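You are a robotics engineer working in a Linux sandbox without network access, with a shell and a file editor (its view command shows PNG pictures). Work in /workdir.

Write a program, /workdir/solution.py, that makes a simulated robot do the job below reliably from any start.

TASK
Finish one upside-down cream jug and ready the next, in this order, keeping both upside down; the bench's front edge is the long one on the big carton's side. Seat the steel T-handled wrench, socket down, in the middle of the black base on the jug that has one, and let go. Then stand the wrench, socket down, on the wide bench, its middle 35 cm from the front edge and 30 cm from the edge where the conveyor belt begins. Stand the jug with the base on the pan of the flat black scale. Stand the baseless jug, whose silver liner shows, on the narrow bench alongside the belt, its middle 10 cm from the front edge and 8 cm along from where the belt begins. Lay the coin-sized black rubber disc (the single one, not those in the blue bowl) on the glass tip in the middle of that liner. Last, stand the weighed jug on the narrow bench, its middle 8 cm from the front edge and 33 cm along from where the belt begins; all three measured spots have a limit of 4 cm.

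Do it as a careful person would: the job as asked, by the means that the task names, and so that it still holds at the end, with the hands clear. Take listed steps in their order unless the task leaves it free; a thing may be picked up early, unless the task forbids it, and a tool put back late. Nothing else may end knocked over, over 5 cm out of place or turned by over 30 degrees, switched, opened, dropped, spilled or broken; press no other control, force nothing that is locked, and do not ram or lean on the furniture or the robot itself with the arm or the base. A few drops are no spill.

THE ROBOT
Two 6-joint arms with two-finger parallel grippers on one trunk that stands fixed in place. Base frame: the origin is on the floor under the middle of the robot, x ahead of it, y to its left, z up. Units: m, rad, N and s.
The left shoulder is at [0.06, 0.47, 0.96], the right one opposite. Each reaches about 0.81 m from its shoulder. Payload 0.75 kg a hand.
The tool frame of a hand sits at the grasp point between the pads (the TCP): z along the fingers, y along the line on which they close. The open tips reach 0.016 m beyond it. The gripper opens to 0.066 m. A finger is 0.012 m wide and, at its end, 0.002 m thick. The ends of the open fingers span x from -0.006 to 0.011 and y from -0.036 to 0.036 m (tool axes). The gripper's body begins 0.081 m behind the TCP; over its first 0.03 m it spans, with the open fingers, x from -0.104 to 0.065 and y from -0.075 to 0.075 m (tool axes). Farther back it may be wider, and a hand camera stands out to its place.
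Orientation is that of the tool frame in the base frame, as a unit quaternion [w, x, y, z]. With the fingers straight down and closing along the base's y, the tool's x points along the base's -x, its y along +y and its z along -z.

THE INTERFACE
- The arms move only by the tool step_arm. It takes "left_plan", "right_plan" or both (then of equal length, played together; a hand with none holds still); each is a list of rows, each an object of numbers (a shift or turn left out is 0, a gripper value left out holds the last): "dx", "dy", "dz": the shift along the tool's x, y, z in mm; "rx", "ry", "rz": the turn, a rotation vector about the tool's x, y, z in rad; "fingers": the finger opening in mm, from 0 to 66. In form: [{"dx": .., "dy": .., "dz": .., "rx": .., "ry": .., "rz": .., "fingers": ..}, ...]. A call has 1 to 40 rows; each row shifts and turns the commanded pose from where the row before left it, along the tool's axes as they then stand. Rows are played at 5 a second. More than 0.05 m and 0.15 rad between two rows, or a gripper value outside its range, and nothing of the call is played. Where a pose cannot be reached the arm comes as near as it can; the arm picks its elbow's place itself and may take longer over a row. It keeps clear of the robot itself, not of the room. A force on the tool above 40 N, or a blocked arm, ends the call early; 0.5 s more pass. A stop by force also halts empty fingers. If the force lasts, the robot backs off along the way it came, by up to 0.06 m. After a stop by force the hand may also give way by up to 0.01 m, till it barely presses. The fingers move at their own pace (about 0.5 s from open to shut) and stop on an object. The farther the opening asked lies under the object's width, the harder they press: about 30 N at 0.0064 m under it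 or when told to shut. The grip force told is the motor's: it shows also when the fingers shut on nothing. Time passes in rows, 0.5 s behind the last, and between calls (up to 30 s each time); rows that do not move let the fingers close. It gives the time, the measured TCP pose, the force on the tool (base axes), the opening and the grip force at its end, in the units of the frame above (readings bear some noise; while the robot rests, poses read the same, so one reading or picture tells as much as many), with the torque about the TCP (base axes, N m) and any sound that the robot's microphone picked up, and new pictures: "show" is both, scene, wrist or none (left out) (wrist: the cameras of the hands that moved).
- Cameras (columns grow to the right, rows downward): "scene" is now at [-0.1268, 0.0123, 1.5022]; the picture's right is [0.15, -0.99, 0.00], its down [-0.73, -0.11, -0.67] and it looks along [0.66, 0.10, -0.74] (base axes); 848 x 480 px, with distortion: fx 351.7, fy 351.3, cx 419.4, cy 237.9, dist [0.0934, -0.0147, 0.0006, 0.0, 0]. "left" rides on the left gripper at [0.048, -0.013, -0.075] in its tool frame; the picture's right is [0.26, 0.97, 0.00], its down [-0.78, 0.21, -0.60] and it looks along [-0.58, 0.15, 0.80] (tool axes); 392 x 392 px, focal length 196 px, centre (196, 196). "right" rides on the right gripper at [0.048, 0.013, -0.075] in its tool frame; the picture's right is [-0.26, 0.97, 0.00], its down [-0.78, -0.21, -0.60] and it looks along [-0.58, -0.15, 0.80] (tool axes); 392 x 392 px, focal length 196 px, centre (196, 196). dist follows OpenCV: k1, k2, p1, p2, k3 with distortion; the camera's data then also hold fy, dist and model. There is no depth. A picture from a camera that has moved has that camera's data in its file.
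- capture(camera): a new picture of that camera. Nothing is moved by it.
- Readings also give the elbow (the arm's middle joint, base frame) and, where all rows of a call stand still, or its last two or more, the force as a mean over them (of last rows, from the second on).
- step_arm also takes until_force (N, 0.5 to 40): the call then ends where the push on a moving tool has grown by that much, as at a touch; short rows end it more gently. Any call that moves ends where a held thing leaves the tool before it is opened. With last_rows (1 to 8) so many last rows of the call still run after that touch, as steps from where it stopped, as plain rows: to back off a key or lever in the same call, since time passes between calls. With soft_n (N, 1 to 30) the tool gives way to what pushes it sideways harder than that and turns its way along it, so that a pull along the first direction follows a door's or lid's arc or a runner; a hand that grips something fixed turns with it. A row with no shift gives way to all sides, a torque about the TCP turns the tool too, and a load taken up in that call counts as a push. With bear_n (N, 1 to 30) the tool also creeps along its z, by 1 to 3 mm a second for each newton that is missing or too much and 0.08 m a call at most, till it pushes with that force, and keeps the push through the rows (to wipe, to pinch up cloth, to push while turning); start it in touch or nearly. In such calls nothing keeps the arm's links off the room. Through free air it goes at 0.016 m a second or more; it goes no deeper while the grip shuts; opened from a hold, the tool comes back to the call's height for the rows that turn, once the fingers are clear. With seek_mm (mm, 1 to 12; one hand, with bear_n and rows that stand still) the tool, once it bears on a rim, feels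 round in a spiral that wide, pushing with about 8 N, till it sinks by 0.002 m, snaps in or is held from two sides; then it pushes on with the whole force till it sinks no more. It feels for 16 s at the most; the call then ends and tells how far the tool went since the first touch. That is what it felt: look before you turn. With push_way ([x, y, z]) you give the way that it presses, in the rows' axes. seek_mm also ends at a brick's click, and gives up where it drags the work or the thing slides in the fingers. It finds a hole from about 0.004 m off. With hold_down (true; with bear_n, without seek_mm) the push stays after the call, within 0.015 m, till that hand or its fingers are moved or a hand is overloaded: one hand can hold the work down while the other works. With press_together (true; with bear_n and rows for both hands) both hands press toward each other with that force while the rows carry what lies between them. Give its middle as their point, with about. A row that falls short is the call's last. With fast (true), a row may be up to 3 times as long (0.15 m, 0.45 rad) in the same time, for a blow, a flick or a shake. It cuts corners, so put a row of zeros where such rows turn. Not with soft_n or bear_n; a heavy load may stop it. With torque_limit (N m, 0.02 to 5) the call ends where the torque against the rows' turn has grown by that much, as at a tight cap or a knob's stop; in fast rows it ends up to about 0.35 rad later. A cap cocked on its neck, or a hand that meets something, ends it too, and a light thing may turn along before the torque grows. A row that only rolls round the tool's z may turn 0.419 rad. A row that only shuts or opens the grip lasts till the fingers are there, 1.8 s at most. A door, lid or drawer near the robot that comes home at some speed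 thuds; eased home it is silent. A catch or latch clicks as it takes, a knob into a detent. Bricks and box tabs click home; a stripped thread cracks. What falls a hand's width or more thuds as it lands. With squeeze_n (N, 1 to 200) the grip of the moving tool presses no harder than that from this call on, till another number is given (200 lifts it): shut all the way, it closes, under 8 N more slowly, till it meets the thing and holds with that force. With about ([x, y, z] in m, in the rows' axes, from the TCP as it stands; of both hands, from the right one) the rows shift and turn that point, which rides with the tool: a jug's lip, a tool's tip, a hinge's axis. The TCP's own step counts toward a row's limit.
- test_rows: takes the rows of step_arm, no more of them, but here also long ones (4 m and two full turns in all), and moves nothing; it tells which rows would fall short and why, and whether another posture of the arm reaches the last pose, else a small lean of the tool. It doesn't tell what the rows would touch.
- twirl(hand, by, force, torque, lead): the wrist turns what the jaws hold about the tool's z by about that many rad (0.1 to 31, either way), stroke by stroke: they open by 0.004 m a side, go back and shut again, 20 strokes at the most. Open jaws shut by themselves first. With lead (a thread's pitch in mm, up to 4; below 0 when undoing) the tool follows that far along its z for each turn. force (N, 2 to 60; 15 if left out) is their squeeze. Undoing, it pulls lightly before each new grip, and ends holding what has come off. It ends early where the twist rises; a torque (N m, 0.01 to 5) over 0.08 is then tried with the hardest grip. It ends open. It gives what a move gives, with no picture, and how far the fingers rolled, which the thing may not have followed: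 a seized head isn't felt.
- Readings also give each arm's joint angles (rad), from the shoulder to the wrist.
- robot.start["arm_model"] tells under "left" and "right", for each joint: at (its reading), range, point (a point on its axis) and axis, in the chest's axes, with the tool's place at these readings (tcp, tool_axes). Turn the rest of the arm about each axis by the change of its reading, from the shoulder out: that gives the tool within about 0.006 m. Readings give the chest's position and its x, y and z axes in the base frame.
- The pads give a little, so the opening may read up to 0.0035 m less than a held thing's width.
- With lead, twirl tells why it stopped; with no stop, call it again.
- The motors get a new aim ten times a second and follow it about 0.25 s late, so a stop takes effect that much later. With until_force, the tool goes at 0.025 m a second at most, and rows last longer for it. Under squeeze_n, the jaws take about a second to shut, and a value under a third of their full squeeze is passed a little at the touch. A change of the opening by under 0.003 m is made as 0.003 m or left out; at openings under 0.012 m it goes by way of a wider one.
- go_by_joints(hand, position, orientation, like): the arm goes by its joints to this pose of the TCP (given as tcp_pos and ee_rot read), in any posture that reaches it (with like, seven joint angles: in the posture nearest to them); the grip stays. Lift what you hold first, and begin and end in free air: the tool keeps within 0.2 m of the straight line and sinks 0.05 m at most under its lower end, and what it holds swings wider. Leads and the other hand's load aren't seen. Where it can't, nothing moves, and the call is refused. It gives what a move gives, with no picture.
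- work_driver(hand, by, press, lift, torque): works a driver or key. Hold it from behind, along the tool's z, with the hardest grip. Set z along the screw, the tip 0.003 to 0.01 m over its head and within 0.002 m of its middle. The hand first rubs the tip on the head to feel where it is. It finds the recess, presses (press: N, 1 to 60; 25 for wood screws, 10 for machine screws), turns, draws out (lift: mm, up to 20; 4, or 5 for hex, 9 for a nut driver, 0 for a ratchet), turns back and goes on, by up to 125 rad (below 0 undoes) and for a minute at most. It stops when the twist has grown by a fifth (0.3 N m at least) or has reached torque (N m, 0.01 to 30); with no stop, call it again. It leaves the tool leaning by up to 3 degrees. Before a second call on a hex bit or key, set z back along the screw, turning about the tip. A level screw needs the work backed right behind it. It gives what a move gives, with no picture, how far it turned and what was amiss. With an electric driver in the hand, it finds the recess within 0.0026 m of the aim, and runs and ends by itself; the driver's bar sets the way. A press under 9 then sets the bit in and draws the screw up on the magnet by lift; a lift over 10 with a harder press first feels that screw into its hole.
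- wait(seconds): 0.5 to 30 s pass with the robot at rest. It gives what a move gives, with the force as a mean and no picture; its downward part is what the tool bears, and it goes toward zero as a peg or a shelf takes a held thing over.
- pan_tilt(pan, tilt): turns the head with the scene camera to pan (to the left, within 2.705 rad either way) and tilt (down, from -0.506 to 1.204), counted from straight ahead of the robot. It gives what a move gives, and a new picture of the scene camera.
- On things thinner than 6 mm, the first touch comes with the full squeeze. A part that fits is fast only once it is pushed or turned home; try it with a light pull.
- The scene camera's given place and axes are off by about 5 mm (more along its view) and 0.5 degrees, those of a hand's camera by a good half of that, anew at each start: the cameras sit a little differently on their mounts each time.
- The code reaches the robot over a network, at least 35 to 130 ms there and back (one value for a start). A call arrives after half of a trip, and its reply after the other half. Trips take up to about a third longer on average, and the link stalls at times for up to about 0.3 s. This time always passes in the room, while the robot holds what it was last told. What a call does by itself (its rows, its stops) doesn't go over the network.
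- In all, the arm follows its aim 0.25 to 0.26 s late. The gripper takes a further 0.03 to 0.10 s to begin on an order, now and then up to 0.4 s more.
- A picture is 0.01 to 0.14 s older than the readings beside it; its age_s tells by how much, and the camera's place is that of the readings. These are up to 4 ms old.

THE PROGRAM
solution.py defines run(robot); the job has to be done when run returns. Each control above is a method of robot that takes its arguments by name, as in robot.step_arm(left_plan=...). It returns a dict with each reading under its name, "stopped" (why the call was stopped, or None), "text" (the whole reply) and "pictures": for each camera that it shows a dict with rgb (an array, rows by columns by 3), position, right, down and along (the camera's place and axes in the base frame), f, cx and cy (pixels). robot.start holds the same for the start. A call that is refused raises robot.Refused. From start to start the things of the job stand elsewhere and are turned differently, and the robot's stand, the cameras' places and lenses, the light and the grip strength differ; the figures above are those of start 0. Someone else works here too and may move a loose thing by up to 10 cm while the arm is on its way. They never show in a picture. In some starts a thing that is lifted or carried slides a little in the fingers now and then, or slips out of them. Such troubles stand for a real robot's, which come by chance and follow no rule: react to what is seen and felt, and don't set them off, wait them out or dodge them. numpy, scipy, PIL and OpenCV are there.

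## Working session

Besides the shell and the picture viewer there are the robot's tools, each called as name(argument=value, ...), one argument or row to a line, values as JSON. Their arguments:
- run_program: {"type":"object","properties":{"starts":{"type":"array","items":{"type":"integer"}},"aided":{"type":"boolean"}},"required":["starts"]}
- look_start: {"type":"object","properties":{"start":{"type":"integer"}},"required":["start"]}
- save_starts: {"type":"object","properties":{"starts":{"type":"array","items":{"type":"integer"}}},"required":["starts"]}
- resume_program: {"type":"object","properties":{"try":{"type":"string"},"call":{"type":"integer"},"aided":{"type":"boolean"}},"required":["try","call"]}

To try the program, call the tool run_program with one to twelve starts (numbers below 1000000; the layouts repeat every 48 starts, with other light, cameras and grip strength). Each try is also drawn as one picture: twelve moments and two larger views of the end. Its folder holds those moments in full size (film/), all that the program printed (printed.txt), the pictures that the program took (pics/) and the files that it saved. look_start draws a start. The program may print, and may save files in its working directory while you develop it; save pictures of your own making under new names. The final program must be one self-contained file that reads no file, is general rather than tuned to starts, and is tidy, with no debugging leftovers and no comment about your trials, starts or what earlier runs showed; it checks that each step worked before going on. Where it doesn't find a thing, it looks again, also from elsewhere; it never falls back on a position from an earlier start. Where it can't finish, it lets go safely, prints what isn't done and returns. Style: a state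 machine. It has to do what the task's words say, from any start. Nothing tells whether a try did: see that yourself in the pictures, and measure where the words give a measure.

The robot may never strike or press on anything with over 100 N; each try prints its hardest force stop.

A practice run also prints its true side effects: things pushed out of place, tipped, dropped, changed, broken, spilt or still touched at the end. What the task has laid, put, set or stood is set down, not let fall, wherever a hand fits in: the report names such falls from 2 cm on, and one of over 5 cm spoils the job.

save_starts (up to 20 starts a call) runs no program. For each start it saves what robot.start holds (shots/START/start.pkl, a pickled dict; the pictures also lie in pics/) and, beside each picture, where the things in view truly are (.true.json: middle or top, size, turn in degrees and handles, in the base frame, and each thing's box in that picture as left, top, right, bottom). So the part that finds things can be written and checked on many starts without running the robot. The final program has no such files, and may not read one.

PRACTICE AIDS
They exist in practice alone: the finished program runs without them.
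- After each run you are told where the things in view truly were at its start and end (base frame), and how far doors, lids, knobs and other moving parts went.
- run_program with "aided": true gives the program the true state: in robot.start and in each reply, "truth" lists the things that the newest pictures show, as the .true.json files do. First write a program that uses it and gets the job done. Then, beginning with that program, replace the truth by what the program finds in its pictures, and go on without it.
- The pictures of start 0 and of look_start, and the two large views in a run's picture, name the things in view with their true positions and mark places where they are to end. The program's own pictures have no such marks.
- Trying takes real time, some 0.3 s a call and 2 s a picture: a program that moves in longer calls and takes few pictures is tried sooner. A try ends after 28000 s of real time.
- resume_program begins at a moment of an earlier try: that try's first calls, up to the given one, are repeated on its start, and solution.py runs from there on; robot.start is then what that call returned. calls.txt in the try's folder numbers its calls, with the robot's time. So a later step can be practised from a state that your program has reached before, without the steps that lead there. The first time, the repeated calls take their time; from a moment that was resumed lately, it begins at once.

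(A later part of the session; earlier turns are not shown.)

```bash
cd /workdir && cat src/p0*.py && cat src/p2*.py
```

```text
"""Finishes one upside-down jug and readies the next, as a state machine.

The head camera finds the bench and the things. A hand's own camera then measures each thing
against the fingers before it is taken, and every step is checked before the next one begins.
"""
from contextlib import suppress
from copy import copy
from itertools import combinations, cycle, groupby, product
from typing import NamedTuple

import cv2
import numpy as np
from scipy.spatial.transform import Rotation

# ---------------------------------------------------------------- geometry

AHEAD, LEFT, UP = np.eye(3)
ALL_ROUND = np.arange(-12, 12) * np.pi / 12


class Trouble(Exception):
    """A step did not work; the state machine looks again and retries."""


class Refusal(Trouble):
    """The robot did not take a call, and nothing has moved."""


class Overload(Trouble):
    """A move was stopped by force."""


def unit(v):
    return v / np.maximum(np.linalg.norm(v, axis=-1, keepdims=True), 1e-12)


def length(v):
    return np.linalg.norm(v, axis=-1)


def wrap(angle, period=2 * np.pi):
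    return (angle + period / 2) % period - period / 2


def turn(vector):
    return cv2.Rodrigues(np.asarray(vector, float))[0]


def turn_of(R):
    return Rotation.from_matrix(R).as_rotvec()


def heading(angle):
    return np.stack([np.cos(angle), np.sin(angle), np.zeros_like(angle, float)], -1)


def bearing(v):
    return np.arctan2(v[1], v[0])


def grid(*axes):
    return np.stack(np.meshgrid(*axes, indexing="ij"), -1).reshape(-1, len(axes))


class Pose(NamedTuple):
    p: np.ndarray
    R: np.ndarray

    def __matmul__(self, other):
        return Pose(self.p + self.R @ other.p, self.R @ other.R)

    def inverse(self):
        return Pose(-self.R.T @ self.p, self.R.T)

    def put(self, points):
        return points @ self.R.T + self.p

    def local(self, points):
        return (points - self.p) @ self.R

    def shifted(self, by):
        return Pose(self.p + by, self.R)

    def turned(self, by, about):
        R = turn(by)
        return Pose(about + R @ (self.p - about), R @ self.R)

    def yaw(self):
        return bearing(self.R[:, 0])

    def tilt(self):
        """The turn that has taken the z axis away from the vertical."""
        return unit(np.cross(UP, self.R[:, 2])) * np.arccos(np.clip(self.R[2, 2], -1, 1))


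def upright(p, yaw=0.0):
    return Pose(np.array(p, float), turn(yaw * UP))


def fingers_down(p, yaw, lean):
    """Fingers down, leaning forward toward the heading yaw and closing across it; the camera is behind."""
    return Pose(np.array(p, float), turn(yaw * UP) @ turn((np.pi - lean) * LEFT))


# ---------------------------------------------------------------- seeing

def camera_of(picture):
    u, _, vt = np.linalg.svd(np.array([picture["right"], picture["down"], picture["along"]], float).T)
    return Pose(np.array(picture["position"], float), u @ vt)


class View:
    """A picture with its camera, whose axes are the picture's right, its down and the line of sight."""

    def __init__(self, picture, pose=None):
        self.pose = pose or camera_of(picture)
        self.focal = np.array([picture["f"], picture.get("fy", picture["f"])], float)
        self.centre = np.array([picture["cx"], picture["cy"]], float) - 0.5
        self.distortion = np.array(picture.get("dist", np.zeros(5)), float)
        self.rgb = picture["rgb"]
        self.image = np.log(cv2.GaussianBlur(picture["rgb"].astype(np.float32), (0, 0), 0.7) + 12)
        soft = cv2.GaussianBlur(self.image, (0, 0), 1.1)
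        self.slopes = [cv2.Sobel(soft, cv2.CV_32F, *way, scale=0.125) for way in ((1, 0), (0, 1))]
        self.free = np.pad(np.ones(np.subtract(self.image.shape[:2], 6), np.uint8), 3)

    def project(self, points):
        q = self.pose.local(points)
        depth = np.maximum(q[..., 2], 1e-3)
        x, y = q[..., 0] / depth, q[..., 1] / depth
        if self.distortion.any():
            k1, k2, p1, p2, k3 = self.distortion
            r2 = np.minimum(x * x + y * y, 3.0)
            g = 1 + r2 * (k1 + r2 * (k2 + r2 * k3))
            x, y = x * g + 2 * p1 * x * y + p2 * (r2 + 2 * x * x), y * g + p1 * (r2 + 2 * y * y) + 2 * p2 * x * y
        return np.stack([x, y], -1) * self.focal + self.centre

    def sample(self, image, pixels):
        flat = np.clip(pixels, -1e4, 1e4).astype(np.float32).reshape(-1, 2)
        sheet = np.pad(flat, ((0, 512 - len(flat) % 512), (0, 0))).reshape(-1, 512, 2)
        values = cv2.remap(image, sheet, None, cv2.INTER_LINEAR).reshape((-1,) + image.shape[2:])
        return values[:len(flat)].reshape(pixels.shape[:-1] + image.shape[2:])

    def sees(self, pixels):
        return self.sample(self.free, pixels) > 0

    def colours(self, points):
        """Logarithms of red, green and blue at those of the points that are in view."""
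        pixels = self.project(points)
        return self.sample(self.image, pixels)[self.sees(pixels)]

    def colour(self, points):
        values = self.colours(points)
        return np.median(values, 0) if len(values) else np.full(3, np.nan)

    def hide(self, points):
        """Takes the hull of the points out of the part of the picture that is looked at."""
        points = points[self.pose.local(points)[:, 2] > 0.004]
        if len(points) > 2:
            hull = cv2.convexHull(np.clip(self.project(points), -3000, 3000).round().astype(np.int32))
            cv2.fillPoly(self.free, [hull], 0)
            cv2.polylines(self.free, [hull], True, 0, 4)

    def without(self, *things):
        """This view less what the given (shape, pose) pairs cover."""
        view = copy(self)
        view.free = self.free.copy()
        for shape, pose in things:
            for points in shape.hulls(pose.local(self.pose.p)):
                view.hide(pose.put(points))
        return view

    def lay(self, rows, pose):
        """Pixels of an outline, and its outward normals in the picture."""
        points = pose.put(rows[:, :3])
        pixels = self.project(points)
        along = self.project(points + 1e-4 * rows[:, 3:6] @ pose.R.T) - pixels
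        outward = self.project(points + 1e-4 * rows[:, 6:9] @ pose.R.T) - pixels
        normals = unit(along[:, ::-1] * [1, -1])
        return pixels, normals * np.where((normals * outward).sum(1) < 0, -1, 1)[:, None]

    def match(self, rows, pose, shifts):
        """For each shift of the pose, a score for the outline's points lying on slopes of their kind."""
        normals = self.lay(rows, pose)[1]
        pixels = self.project(pose.put(rows[:, :3]) + shifts[:, None])
        right, down = (self.sample(slope, pixels) for slope in self.slopes)
        across = step_of(right * normals[:, :1] + down * normals[:, 1:], rows[:, 9:])
        along = step_of(right * normals[:, 1:] - down * normals[:, :1], rows[:, 9:])
        return ((np.clip((across - np.abs(along)) / 0.04, -0.3, 1) - 0.25) * self.sees(pixels)).sum(1)

    def edges(self, pixels, normals, contrast, reach):
        """How far along each normal the best edge of its kind lies, and how much it is to be trusted."""
        steps = np.arange(-reach - 1, reach + 1.01, 0.5)
        at = pixels[:, None] + normals[:, None] * steps[:, None]
        values, seen = self.sample(self.image, at), self.sees(at)
        slope = step_of(values[:, 2:] - values[:, :-2], contrast[:, None]) * (seen[:, 2:] & seen[:, :-2])
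        before, here, after, offsets = slope[:, :-2], slope[:, 1:-1], slope[:, 2:], steps[2:-2]
        peaks = np.where((here >= after) & (here > before) & seen[:, 4:] & seen[:, :-4], np.maximum(here, 0), 0)
        best = np.argmax(np.sqrt(peaks) * (1 - 0.5 * (offsets / reach) ** 2), 1)
        a, b, c, peak = (part[np.arange(len(pixels)), best] for part in (before, here, after, peaks))
        between = np.clip(0.25 * (a - c) / np.minimum(a - 2 * b + c, -1e-6), -0.5, 0.5)
        return offsets[best] + between, np.clip(peak / 0.04 - 0.5, 0, 1) * self.sees(pixels)


def step_of(change, contrast):
    """The size of a change of colour, counted with its sign where a kind of contrast is expected."""
    signed, size = np.einsum("...i,...i", change, contrast), np.sqrt(np.einsum("...i,...i", change, change))
    return np.where(contrast.any(-1), signed, 0.5 * size)


class Sighting(NamedTuple):
    pose: Pose
    share: float    # of the outline in view that lies on edges
    count: int      # points of the outline that lie on edges

    def merit(self):
        """Points on edges count for a sighting, the other points in view against it."""
        return self.count * (1.6 - 0.6 / max(self.share, 0.01))

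    def or_better(self, *others):
        """This sighting, unless one of the others is clearly better."""
        best = max(others, key=Sighting.merit)
        return best if best.merit() > self.merit() + max(0.08 * self.merit(), 2) else self


def leading(scored, count):
    return [item for _, item in sorted(scored, key=lambda pair: -pair[0])[:count]]


def fit(view, shape, pose, spread, expected=None, reaches=(6, 4, 2.5, 2, 1.5)):
    """Moves the pose till the outline lies on the picture's edges.

    spread: how far it may lie from the expected pose, as shifts of the shape's top and as turns."""
    expected, spread, top = expected or pose, np.array(spread, float), shape.top * UP
    for reach in reaches:
        rows = shape.outline(pose.local(view.pose.p))
        pixels, normals = view.lay(rows, pose)
        offsets, trust = view.edges(pixels, normals, rows[:, 9:], reach)
        targets = pixels + normals * offsets[:, None]
        for _ in range(3):
            points, pivot = pose.put(rows[:, :3]), pose.put(top)
            pixels = view.project(points)
            miss = ((targets - pixels) * normals).sum(1)
            pull = np.stack([((view.project(points + 1e-5 * e) - pixels) * normals).sum(1) * 1e5 for e in np.eye(3)], 1)
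            J = np.hstack([pull, np.cross(points - pivot, pull)]) * spread
            weight = trust / (1 + (miss / max(0.5, reach / 4)) ** 2)
            off = np.r_[pivot - expected.put(top), turn_of(pose.R @ expected.R.T)] / spread
            step = spread * np.linalg.solve(J.T @ (J * weight[:, None]) + np.eye(6), J.T @ (weight * miss) - off)
            pose = pose.turned(step[3:], pivot).shifted(step[:3])
    count = int(((trust > 0.5) & (np.abs(miss) < 0.9)).sum())
    return Sighting(pose, count / max(view.sees(pixels).sum(), 1), count)


def search(view, shape, near, extent, turns, most):
    """The poses that suit the picture best: up to extent (x, y, z) from near, turned by one of the turns."""
    step = 2.5 * length(near.put(shape.top * UP) - view.pose.p) / view.focal[0]
    tiles = np.ceil(np.array(extent[:2]) / 0.04).astype(int)
    half = np.r_[extent[:2] / tiles, extent[2]]
    counts = (half / [step, step, 2 * step] + 0.5).astype(int)
    shifts = grid(*[np.arange(-n, n + 1) * h / max(n, 1) for h, n in zip(half, counts)])
    rough = []
    for middle in grid(*[h * np.arange(1 - n, n, 2) for h, n in zip(half, (*tiles, 1))]):
        pose = near.shifted(middle)
        scores = view.match(shape.outline(pose.local(view.pose.p), turning_part=False), pose, shifts)
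        rough.append((scores.max(), pose, scores))
    found, is_round = [], len(shape.round_outline(AHEAD + UP)) > 0
    for best, pose, scores in sorted(rough, key=lambda tile: -tile[0])[:2 * most if is_round else None]:
        good = np.argsort(-scores)[:12 if is_round else None]
        for angle in turns:
            turned = pose @ upright(np.zeros(3), angle)
            rows = shape.outline(turned.local(view.pose.p), round_part=False)
            total = scores[good] + view.match(rows, turned, shifts[good])
            found.append((total.max(), turned.shifted(shifts[good[total.argmax()]])))
    poses = []
    for pose in leading(found, None):
        if len(poses) < most and all(length(pose.p - other.p) > 3 * step or abs(wrap(pose.yaw() - other.yaw())) > 0.5
                                     for other in poses):
            poses.append(pose)
    return poses


def find(view, shape, near, extent, spread, swing=0.12, most=3, sway=0.0):
    """The best sighting up to extent from near, turned by up to swing and tilted by up to sway; or None."""
    swing, found = min(swing, shape.symmetry / 2), []
    turns = np.linspace(-swing, swing, 2 * int(swing / (0.04 if swing < 0.5 else 0.09)) + 1)
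    for tilt in grid([0, -sway, sway], [0, -sway, sway], [0])[:9 if sway else 1]:
        for pose in search(view, shape, near.turned(tilt, near.put(shape.top * UP)), np.array(extent), turns, most):
            seen = fit(view, shape, pose, spread, Pose(np.r_[pose.p[:2], near.p[2]], pose.R))
            if (seen.share >= shape.least_share and seen.count >= shape.least_count
                    and (extent[0] < 0.02 or shape.has_colour(view, seen.pose))):
                found.append(seen)
        if any(seen.share > 0.8 for seen in found):
            break
    return max(found, key=Sighting.merit, default=None)


def refit(view, shape, seen, guesses, shifts, spread, reaches):
    """The sighting, or a clearly better one that starts from a shifted guess, or from a turn about its axis."""
    tried = []
    for pose in guesses:
        scores = view.match(shape.outline(pose.local(view.pose.p), turning_part=False), pose, shifts)
        tried.append((scores.max(), pose.shifted(shifts[scores.argmax()])))
    seen = seen.or_better(*[fit(view, shape, pose, spread, reaches=reaches) for pose in leading(tried, 8)])
    spun = [seen.pose @ upright(np.zeros(3), by) for by in np.linspace(-0.24, 0.24, 8)] if shape.symmetry else []
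    return seen.or_better(seen, *[fit(view, shape, pose, spread, reaches=(3, 2, 1.5)) for pose in spun])


def find_held(view, shape, tool, last):
    """The best sighting of a thing that may have slid or swung between the pads since its last pose."""
    is_disc = isinstance(shape, Disc)
    spread = [0.0015] * 3 + [0.03] * 3 if is_disc else [0.004] * 3 + [0.06, 0.06, 0.015]
    unmoved, best = fit(view, shape, last, [1e-6] * 6, reaches=(1.5,)), fit(view, shape, last, spread)
    if best.share < 0.8:
        shifts = grid(np.linspace(-1, 1, 21), [-0.13, 0, 0.13], np.linspace(-0.4, 1, 12)) * shape.slide @ tool.R.T
        level = unit(np.cross(tool.R[:, 1], UP))
        guesses = [last.turned(by * tool.R[:, 1] + roll * level, last.p if is_disc else tool.p)
                   for by, roll in grid(shape.swings, np.linspace(-0.12, 0.12, 5))]
        best = refit(view, shape, best, guesses, shifts, spread, (3, 2, 1.5) if is_disc else (6, 4, 2.5, 2, 1.5))
    return unmoved.or_better(best)


def find_resting(view, shape, seat):
    """The best sighting of a thing that lies in its seat, or beside it and leaning."""
    spread, reaches = [0.003, 0.003, 0.003, 0.06, 0.06, 0.04], (3, 2.5, 2, 1.5)
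    best = fit(view, shape, seat, spread, reaches=reaches)
    shifts = grid(*[np.linspace(-0.012, 0.012, 17)] * 2, [0.0, 0.004, 0.008])
    if best.share < 0.88:
        best = refit(view, shape.in_seat(), best, [seat @ pose for pose in shape.leans()], shifts, spread, reaches)
    if best.share < 0.75:
        far = refit(view, shape, best, [seat @ pose for pose in shape.strays()], shifts - 0.004 * UP, spread, reaches)
        best = far if far.share > shape.least_share + 0.1 else best
    return best._replace(pose=seat @ shape.rested(seat.inverse() @ best.pose, seat.local(view.pose.p)))


def find_fingers(pictures, stated, opening):
    """How the dark fingers lie if their hand's camera sits as stated, from the brightest pixels of its pictures."""
    view = View(dict(pictures[0], rgb=np.max([picture["rgb"] for picture in pictures], 0)), stated)
    fingers, home = Fingers(opening), upright(np.zeros(3))
    rows, shifts = fingers.turning_outline(None), grid(*[np.arange(-10, 11) / 1000] * 3)
    rows = rows[rows[:, 2] > 0.0]
    grey, normals = cv2.GaussianBlur(view.image.mean(2), (0, 0), 1.3), view.lay(rows, home)[1]
    pixels = view.project(rows[:, :3] + shifts[:, None])
    outside = np.minimum(view.sample(grey, pixels + 2 * normals), view.sample(grey, pixels + 6 * normals))
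    rough = home.shifted(shifts[(outside - view.sample(grey, pixels - 2 * normals)).sum(1).argmax()])
    return fit(view, fingers, rough, [0.003] * 3 + [0.005] * 3, home, reaches=(3, 2.5, 2))
```

```bash
cd /workdir && cat src/p4*.py && cat src/p6*.py
```

```text
# ---------------------------------------------------------------- ways of holding the things

class Hold(NamedTuple):
    tool: Pose       # in the thing's frame
    opening: float   # of the fingers on the way in
    widths: tuple    # least and most that they may read when shut on it
    cost: float
    force: float = 200.0
    play: float = np.pi    # how far the thing may swing in it and still be handled well
    parting: float = 0.0   # how much wider the fingers open on the way out


class Load(NamedTuple):
    name: str
    shape: Shape
    hold: Hold
    pose: Pose       # in the tool's frame
    origin: Pose     # where it was taken
    width: float     # of the fingers on it
    sag: np.ndarray  # of the arm without it
    is_askew: bool = False


def backed(tool, distance):
    return tool.shifted(-distance * tool.R[:, 2])


def pinch(point, yaw, lean, x=0.004):
    """Fingers down with their tips at the point: the tips' middle, or the place x on them."""
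    tool = fingers_down(point, yaw, lean)
    return tool.shifted(-tool.R @ [x, 0.0, 0.016])


def wrench_holds():
    """On the rod: from above at its middle, or next to the socket and nearly level, so that it does not swing round."""
    for yaw in (0.0, np.pi):
        for lean in (0.25, 0.35, 0.5):
            tool = fingers_down(Wrench.ROD_HEIGHT * UP, yaw, lean)
            yield Hold(tool.shifted(-tool.R @ [0.002, 0.0, -0.005]), 0.03, (0.004, 0.012), 2 * abs(lean - 0.35))
        for side, slant, lean in grid([1, -1], np.linspace(-0.45, 0.45, 7), [1.15, 1.25, 1.35]):
            rod, z = heading(yaw), fingers_down(np.zeros(3), yaw + side * np.pi / 2 + slant, lean).R[:, 2]
            y = unit(np.cross(rod, z))
            tool = Pose(0.055 * rod + Wrench.ROD_HEIGHT * UP + 0.008 * z, np.column_stack([np.cross(y, z), y, z]))
            yield Hold(tool, 0.04, (0.002, 0.0085), 2 + 2 * abs(slant) + 25 * (1.35 - lean), play=0.2, parting=0.018)


def rim_holds(radius, depth, azimuths, opening, widths):
    """Across a ring or a wall, the fingers leaning along it."""
    for azimuth, side, lean in grid(azimuths, [1, -1], [0.0, 0.15, 0.3, 0.45, 0.6]):
        tool = pinch(radius * heading(azimuth) + depth * UP, azimuth + side * np.pi / 2, lean)
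        yield Hold(tool, opening, widths, 10 * (lean - 0.1) ** 2)


def disc_holds():
    """Lightly across its rim, for the rubber gives, with the tips' lower corners beside its middle."""
    for yaw, lean in grid(ALL_ROUND, [0.1, 0.2, 0.3, 0.45, 0.6]):
        yield Hold(pinch(np.zeros(3), yaw, lean, 0.008), 0.042, (0.019, 0.031), 12 * (lean - 0.22) ** 2, 4.0, 0.24)


HOLDS = {
    "wrench": list(wrench_holds()),
    "based": list(rim_holds(0.048, BasedJug.SEAT + 0.003, [np.pi / 4 + k * np.pi / 2 + d for k in range(4)
                                                             for d in (-0.3, 0.0, 0.3)], 0.044, (0.017, 0.027))),
    "baseless": list(rim_holds(0.074, Jug.top - 0.03, np.arange(1, 16) * np.pi / 8, 0.036, (0.0012, 0.008))),
    "disc": list(disc_holds()),
}


# ---------------------------------------------------------------- the job

SPOTS = {"wrench": (0.35, 0.30), "baseless": (0.10, -0.08), "based": (0.08, -0.33)}
SPOT_LIMIT, HEAD_ERROR = 0.04, 0.008
SPARE_SPOTS = grid([0.07, 0.15, 0.23], np.linspace(-0.33, 0.15, 7))
SEAT_LIMITS = {"wrench": (0.004, 0.003, 0.09), "disc": (0.003, 0.0025, 0.15)}    # aside, too high, leaning
MOST_TRIES, MOST_NUDGES = 14, 3


class Job(Cell):
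    """Each state looks whether its step is done. If so it names the next state, else it acts and looks again."""

    STEPS = {
        "prepare": "getting ready",
        "seat_wrench": "seating the wrench in the base",
        "stand_wrench": "standing the wrench on the wide bench",
        "weigh_jug": "standing the jug with the base on the scale",
        "stand_baseless": "standing the baseless jug on the narrow bench",
        "lay_disc": "laying the disc on the glass tip",
        "stand_weighed": "standing the weighed jug on the narrow bench",
        "look_over": "making sure that all still stands",
    }

    def __init__(self, robot):
        super().__init__(robot)
        self.weighed, self.nudges = False, 0
        self.slants = cycle([0.0, 0.7, -0.7])    # so that looks at the same thing differ

    def run(self):
        state, tries = "prepare", dict.fromkeys(self.STEPS, 0)
        while state in self.STEPS and tries[state] < MOST_TRIES:
            tries[state] += 1
            try:
                if any(arm.load for arm in self.arms.values()):
                    raise Trouble("a hand is not free")
                state = getattr(self, state)()
                if not tries.get(state):
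                    self.tried_holds.clear()
            except Trouble as trouble:
                print(f"Trouble while {self.STEPS[state]}: {trouble}.")
                self.let_go()
        if state == "done":
            print("The job is done.")
        else:
            self.give_up()
            print("Not done: " + "; ".join(list(self.STEPS.values())[list(self.STEPS).index(state):]) + ".")

    # ---- the states

    def prepare(self):
        for arm in self.arms.values():
            if not arm.mount:
                arm.reset()
                self.calibrate(arm)
                self.park(but=self.arms["right"] if arm.hand == "left" else None)
        return "seat_wrench"

    def seat_wrench(self):
        if self.is_seated("wrench"):
            return "stand_wrench"
        self.survey("based", "wrench")
        jug, wrench = self.things["based"], self.things["wrench"]
        seats = [jug @ upright(BasedJug.SEAT * UP, np.pi / 4 + k * np.pi / 2) for k in range(4)]
        goals = [(seat, 0.3 * abs(wrap(seat.yaw() - wrench.yaw())) + self.onward_strain(seat)) for seat in seats]
        arm, seat = self.fetch("wrench", goals, 0.03)
        self.persist(self.insert, arm, jug.inverse() @ seat)
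        return "seat_wrench"

    def stand_wrench(self):
        if self.on_jug("wrench") and "wrench" not in self.riding:
            self.inspect("wrench", afresh=True)
        self.survey("wrench")
        if self.stands_on("wrench", self.spot_of("wrench")):
            return "weigh_jug"
        self.move_to("wrench", self.spot_of("wrench"), 0.028)
        return "stand_wrench"

    def weigh_jug(self):
        if not self.weighed:
            self.survey("based", "scale")
            self.weighed = self.stands_on("based", self.pan())
        if self.weighed:
            return "stand_baseless"
        self.move_to("based", self.pan(), 0.04, [self.spot_of("baseless").p])
        return "weigh_jug"

    def stand_baseless(self):
        self.survey("baseless")
        if self.stands_on("baseless", self.spot_of("baseless")):
            return "lay_disc"
        later = self.spot_of("based").p
        self.move_to("baseless", self.spot_of("baseless"), 0.022, [later, later + 0.07 * LEFT])
        return "stand_baseless"

    def lay_disc(self):
        if self.is_seated("disc"):
            return "stand_weighed"
        self.nudges += 1
        if "disc" in self.riding and self.nudges <= MOST_NUDGES and self.nudge_disc():
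            return "lay_disc"
        self.nudges = 0
        self.survey("baseless", "disc")
        jug = self.things["baseless"]
        goals = [(upright(jug.put(BaselessJug.SEAT * UP), yaw), 0.2 * abs(yaw)) for yaw in ALL_ROUND]
        arm, seat = self.fetch("disc", goals, 0.03)
        self.lay(arm, jug.inverse() @ seat)
        return "lay_disc"

    def stand_weighed(self):
        self.survey("based")
        if self.stands_on("based", self.spot_of("based")):
            return "look_over"
        self.move_to("based", self.spot_of("based"), 0.02)
        return "stand_weighed"

    def look_over(self):
        self.survey(*SPOTS)
        for name, state in zip(SPOTS, ("stand_wrench", "stand_baseless", "stand_weighed")):
            if not self.stands_on(name, self.spot_of(name), slack=HEAD_ERROR):
                return state
        return "done"

    # ---- where things belong

    def spot_of(self, name):
        return self.bench @ upright((*SPOTS[name], 0.0))

    def middle_of(self, name, place):
        """The point of a thing that belongs over the place: on the pan, that is the jug's axis."""
        return SHAPES[name].middle if place.p[2] < BENCH_HEIGHT + 0.005 else np.zeros(3)

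    def stands_on(self, name, place, slack=0.0):
        miss = self.things[name].put(self.middle_of(name, place)) - place.p
        return length(miss[:2]) < SPOT_LIMIT - HEAD_ERROR - length(SHAPES[name].middle) + slack and abs(miss[2]) < 0.05

    def goals(self, name, start, place, later=()):
        """The poses that put a thing on a place, with their costs in turning, crowding and blocking later places."""
        shape, goals = SHAPES[name], []
        is_jug = isinstance(shape, Jug)
        for by in np.linspace(-1.8, 1.8, 19) if is_jug else ALL_ROUND:
            goal = upright(place.p, start.yaw() + by) @ upright(-self.middle_of(name, place))
            way = [upright(start.p + (goal.p - start.p) * s, start.yaw() + by * s) for s in (0.25, 0.5, 0.75)] * is_jug
            room = min(self.clearance(pose.put(shape.skin()) + 0.045 * UP, name) for pose in [*way, goal])
            blocking = sum(max(0.13 - length((goal.put(0.13 * AHEAD) - point)[:2]), 0) for point in later)
            if room > 0.002:
                goals.append((goal, (0.6 if is_jug else 0.1) * abs(by) + 150 * max(0.025 - room, 0) + 20 * blocking))
        return goals

    def spare_goals(self, name, start):
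        """The poses on free bench at which a thing may be left for a while, with their costs."""
        goals = []
        for inward, along in SPARE_SPOTS:
            place = self.bench @ upright((inward, along, 0.0))
            room = self.clearance(place.p + np.outer([0.2], UP), name)
            free = self.clearance(place.put(SHAPES[name].skin()) + 0.005 * UP, name) > 0.012
            if free and ("scale" in self.things or inward < 0.1) and length(place.p - start.p) > 0.05:
                goals += [(goal, cost + 60 * max(0.12 - room, 0) + 4 * abs(along))
                          for goal, cost in self.goals(name, start, place)]
        return goals

    def onward_strain(self, seat):
        """How hard it would be for the left hand to take the wrench from this seat."""
        return min(6.0, *(self.arms["left"].strain(seat @ hold.tool) + hold.cost for hold in HOLDS["wrench"]))

    # ---- moving them

    def fetch(self, name, goals, height):
        """Takes and lifts a thing so that it can go to one of the goals; gives the arm and that goal."""
        choice = self.choose(name, goals)
        chosen = choice or self.choose(name, self.spare_goals(name, self.things[name]))
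        if not chosen:
            self.false_leads += [(name, self.things[name])] * 2 * (name == "disc")
            raise Trouble(f"no hand can take the {name} where it has to go")
        arm, hold, goal = chosen
        self.take(arm, name, hold)
        self.lift(arm, height)
        if not choice:
            self.carry(arm, goal)
            raise Trouble(f"the {name} had to be set down elsewhere for a better hold")
        return arm, goal

    def move_to(self, name, place, height, later=()):
        goals = self.goals(name, self.things[name], place, later)
        arm, goal = self.fetch(name, goals, height)
        self.persist(self.carry, arm, [*self.easiest(arm, goals), goal][0])

    def easiest(self, arm, goals):
        """The goals at which this hand can best leave its load, as that now sits in the fingers."""
        name, now = arm.load.name, arm.joints()
        costs = [(cost + self.placing_cost(arm, self.holding(arm, goal.shifted(arm.offset)), name, now), goal)
                 for goal, cost in goals]
        return leading([(-cost, goal) for cost, goal in costs if cost < np.inf], 3)

    def persist(self, action, arm, target):
        """Tries an action with a load again while that is still held, after a new look at the things."""
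        for _ in range(2):
            try:
                return action(arm, target)
            except Trouble as trouble:
                if not arm.holds():
                    raise
                print(f"Trouble with the {arm.load.name}: {trouble}.")
                self.lift_clear(arm)
                if action != self.carry:
                    self.survey(JUG_OF[arm.load.name])
        return action(arm, target)

    def compare(self, arm, seat, extent=0.004):
        """Measures the load and its jug in one picture; gives the seat's pose, and the load's in the seat's frame."""
        view = arm.look()
        self.check_load(arm, view)
        if arm.load.is_askew:
            raise Trouble(f"the {arm.load.name} sits askew in the fingers")
        seat = self.measure(arm, JUG_OF[arm.load.name], extent, view) @ seat
        return seat, seat.inverse() @ arm.tool() @ arm.load.pose

    def steer(self, arm, seat, height, speed=0.04):
        """Moves the load to a height over its seat, which is given in the jug's frame."""
        jug = self.things[JUG_OF[arm.load.name]].shifted(arm.offset)
        arm.move(self.holding(arm, jug @ seat @ upright(height * UP)), speed=speed)

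    def hover(self, arm, seat, lip):
        """Steers the load by the camera till it hangs true over its seat's lip; gives the way on to the seat."""
        self.steer(arm, seat, lip + 0.007)
        for _ in range(10):
            place, miss = self.compare(arm, seat)
            way = place.R @ -miss.p
            if length(way[:2]) > 0.005 or not 0.002 < miss.p[2] - lip < 0.014 or length(turn_of(miss.R)) > 0.035:
                self.steer(arm, seat, lip + 0.007)
            elif length(way[:2]) > 0.001:
                arm.inch(way * [1, 1, 0])
            else:
                return way
        raise Trouble(f"the {arm.load.name} does not come to rest over its seat")

    def offer(self, arm, seat, lip):
        """Lowers the load into its seat till it is held up; gives the height that it then has over the seat."""
        way = self.hover(arm, seat, lip)
        bottom = arm.tool().p[2] + way[2]
        arm.inch(way + 0.002 * UP, lip - 0.001)
        return arm.tool().p[2] - bottom

    def insert(self, arm, seat):
        """Steers the held wrench into the base, each attempt a little beside the last, and lets it go."""
        over = self.holding(arm, self.things["based"].shifted(arm.offset) @ seat @ upright(0.045 * UP))
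        self.travel(arm, over.shifted(over.R @ [-0.012, 0.05 * SIDE[arm.hand], 0.0]), then=over)
        self.compare(arm, seat, 0.04)
        self.steer(arm, seat, 0.03, speed=0.06)
        self.compare(arm, seat, 0.012)
        for attempt in range(5):
            self.offer(arm, seat @ upright(0.0007 * np.sqrt(attempt) * heading(2.4 * attempt)), BasedJug.LIP)
            miss = self.compare(arm, seat)[1]
            if miss.p[2] + Wrench.OUTER * length(miss.tilt()) < BasedJug.LIP - 0.003:
                arm.touch_down(0.004, 0.012)
                return self.release(arm)
            arm.rise(0.01)
        raise Trouble("the wrench does not go into the base")

    def lay(self, arm, seat):
        """Steers the held disc onto the glass tip and lets it go."""
        jug = self.things["baseless"].shifted(arm.offset)
        tool = self.holding(arm, jug @ seat)
        self.travel(arm, self.vantage(arm, tool, jug.put(Jug.top * UP), 0.25), then=tool)
        self.compare(arm, seat, 0.04)
        self.steer(arm, seat, 0.045, speed=0.08)
        self.compare(arm, seat, 0.012)
        self.steer(arm, seat, 0.025)
        for _ in range(3):
            if self.offer(arm, seat, BaselessJug.LIP) < BaselessJug.LIP + 0.001:
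                return self.release(arm)
        raise Trouble("the disc does not come down on the tip")

    def nudge_disc(self):
        """Pushes a disc that leans on the glass tip home, by shutting the fingers part way along its slope."""
        lying = self.riding["disc"]
        aside, downhill = length(lying.p[:2]), unit(lying.R[:, 2] * [1, 1, 0])
        if aside > Disc.RADIUS or length(lying.tilt()) < 0.2:
            return False
        self.riding["disc"] = upright(BaselessJug.SEAT * UP - 0.002 * (downhill + UP), bearing(downhill))
        self.things["disc"] = self.things["baseless"] @ self.riding["disc"]
        holds = [hold._replace(opening=min(hold.opening + 2 * aside, WIDE_OPEN))
                 for hold in HOLDS["disc"] if abs(hold.tool.R[0, 1]) > 0.99]
        choice = self.choose("disc", [(self.things["disc"], 0.0)], holds)
        if choice:
            arm, hold, _ = choice
            self.approach(arm, "disc", hold)
            arm.grip(0.028, hold.force)
            self.withdraw(arm, hold.opening)
        return bool(choice)

    def inspect(self, name, afresh):
        """Looks how a thing lies on its jug, from where the hand is or afresh; gives its pose in the seat's frame."""
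        under, height = JUG_OF[name], SHAPES[JUG_OF[name]].SEAT * UP
        self.riding.pop(name, None)
        if afresh:
            self.survey(under)
        point = self.things[under].put(height)
        arm = min(self.arms.values(), key=lambda arm: length((arm.shoulder if afresh else arm.tool().p) - point))
        if afresh:
            above = fingers_down(point, bearing(point - arm.shoulder) + next(self.slants), 0.2)
            self.travel(arm, self.vantage(arm, above, point + arm.offset, 0.18 if name == "disc" else 0.21))
        with suppress(Trouble):
            view = arm.look()
            jug = self.measure(arm, under, 0.04 if afresh else 0.012, view)
            seat = upright(jug.put(height), self.things[name].yaw())
            seen = find_resting(view, SHAPES[name], seat)
            if seen.share > 0.6 and seen.count > 35:
                self.riding[name], self.things[name] = jug.inverse() @ seen.pose, seen.pose.shifted(-arm.offset)
                return seat.inverse() @ seen.pose
        return None

    def is_seated(self, name):
        """Whether a thing lies in its seat; where the first look leaves doubt, a second one decides."""
        for afresh in (False, True):
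            miss = self.on_jug(name) and self.inspect(name, afresh)
            if miss:
                worst = np.max(np.array([length(miss.p[:2]), miss.p[2], length(miss.tilt())]) / SEAT_LIMITS[name])
                if worst < 1:
                    self.riding[name] = upright(self.riding[name].p - miss.p[2] * UP, self.riding[name].yaw())
                if not 1 <= worst < 2:
                    return worst < 1
        return False

    def let_go(self):
        """Sets down what a hand still holds on free bench, and frees the hands."""
        self.riding.clear()
        for arm in self.arms.values():
            if arm.holds() and self.is_stranded(arm):
                with suppress(Trouble):
                    self.set_down(arm, 0.08)
            if arm.holds():
                self.lift_clear(arm)
            for goal in self.refuges(arm) if arm.holds() else ():
                if arm.holds():
                    with suppress(Trouble):
                        self.carry(arm, goal)
            with suppress(Trouble):
                if arm.load and not arm.holds():
                    self.unload(arm)
                if not arm.load and arm.tool().p[2] < HIGH:
                    arm.grip(max(arm.width(), 0.04))
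                    arm.move(backed(arm.tool(), 0.05), speed=0.06)
                    arm.reset()

    def is_stranded(self, arm):
        """Whether the load hangs low over free bench, too far out to be carried off."""
        pose = (arm.tool() @ arm.load.pose).shifted(-arm.offset)
        below = upright((*pose.p[:2], BENCH_HEIGHT), pose.yaw())
        return (arm.is_overdrawn(arm.joints()) and pose.p[2] < BENCH_HEIGHT + 0.08
                and self.clearance(below.put(arm.load.shape.skin())) > 0.005)

    def refuges(self, arm):
        """The best poses at which this hand can leave its load."""
        name, origin = arm.load.name, arm.load.origin.shifted(-arm.offset)
        now = (arm.tool() @ arm.load.pose).shifted(-arm.offset)
        goals = self.spare_goals(name, now)
        if name == "wrench":
            goals += self.goals(name, now, self.spot_of(name))
        if origin.p[2] < BENCH_HEIGHT + 0.05:
            goals.append((upright(origin.p, origin.yaw()), -5.0))
        return self.easiest(arm, goals)

    def give_up(self):
        """Lowers what could not be put aside where it is, and takes the hands away."""
        for arm in self.arms.values():
            if arm.holds():
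                with suppress(Trouble):
                    self.set_down(arm, 0.4)
        with suppress(Trouble):
            self.park()


def run(robot):
    Job(robot).run()
```

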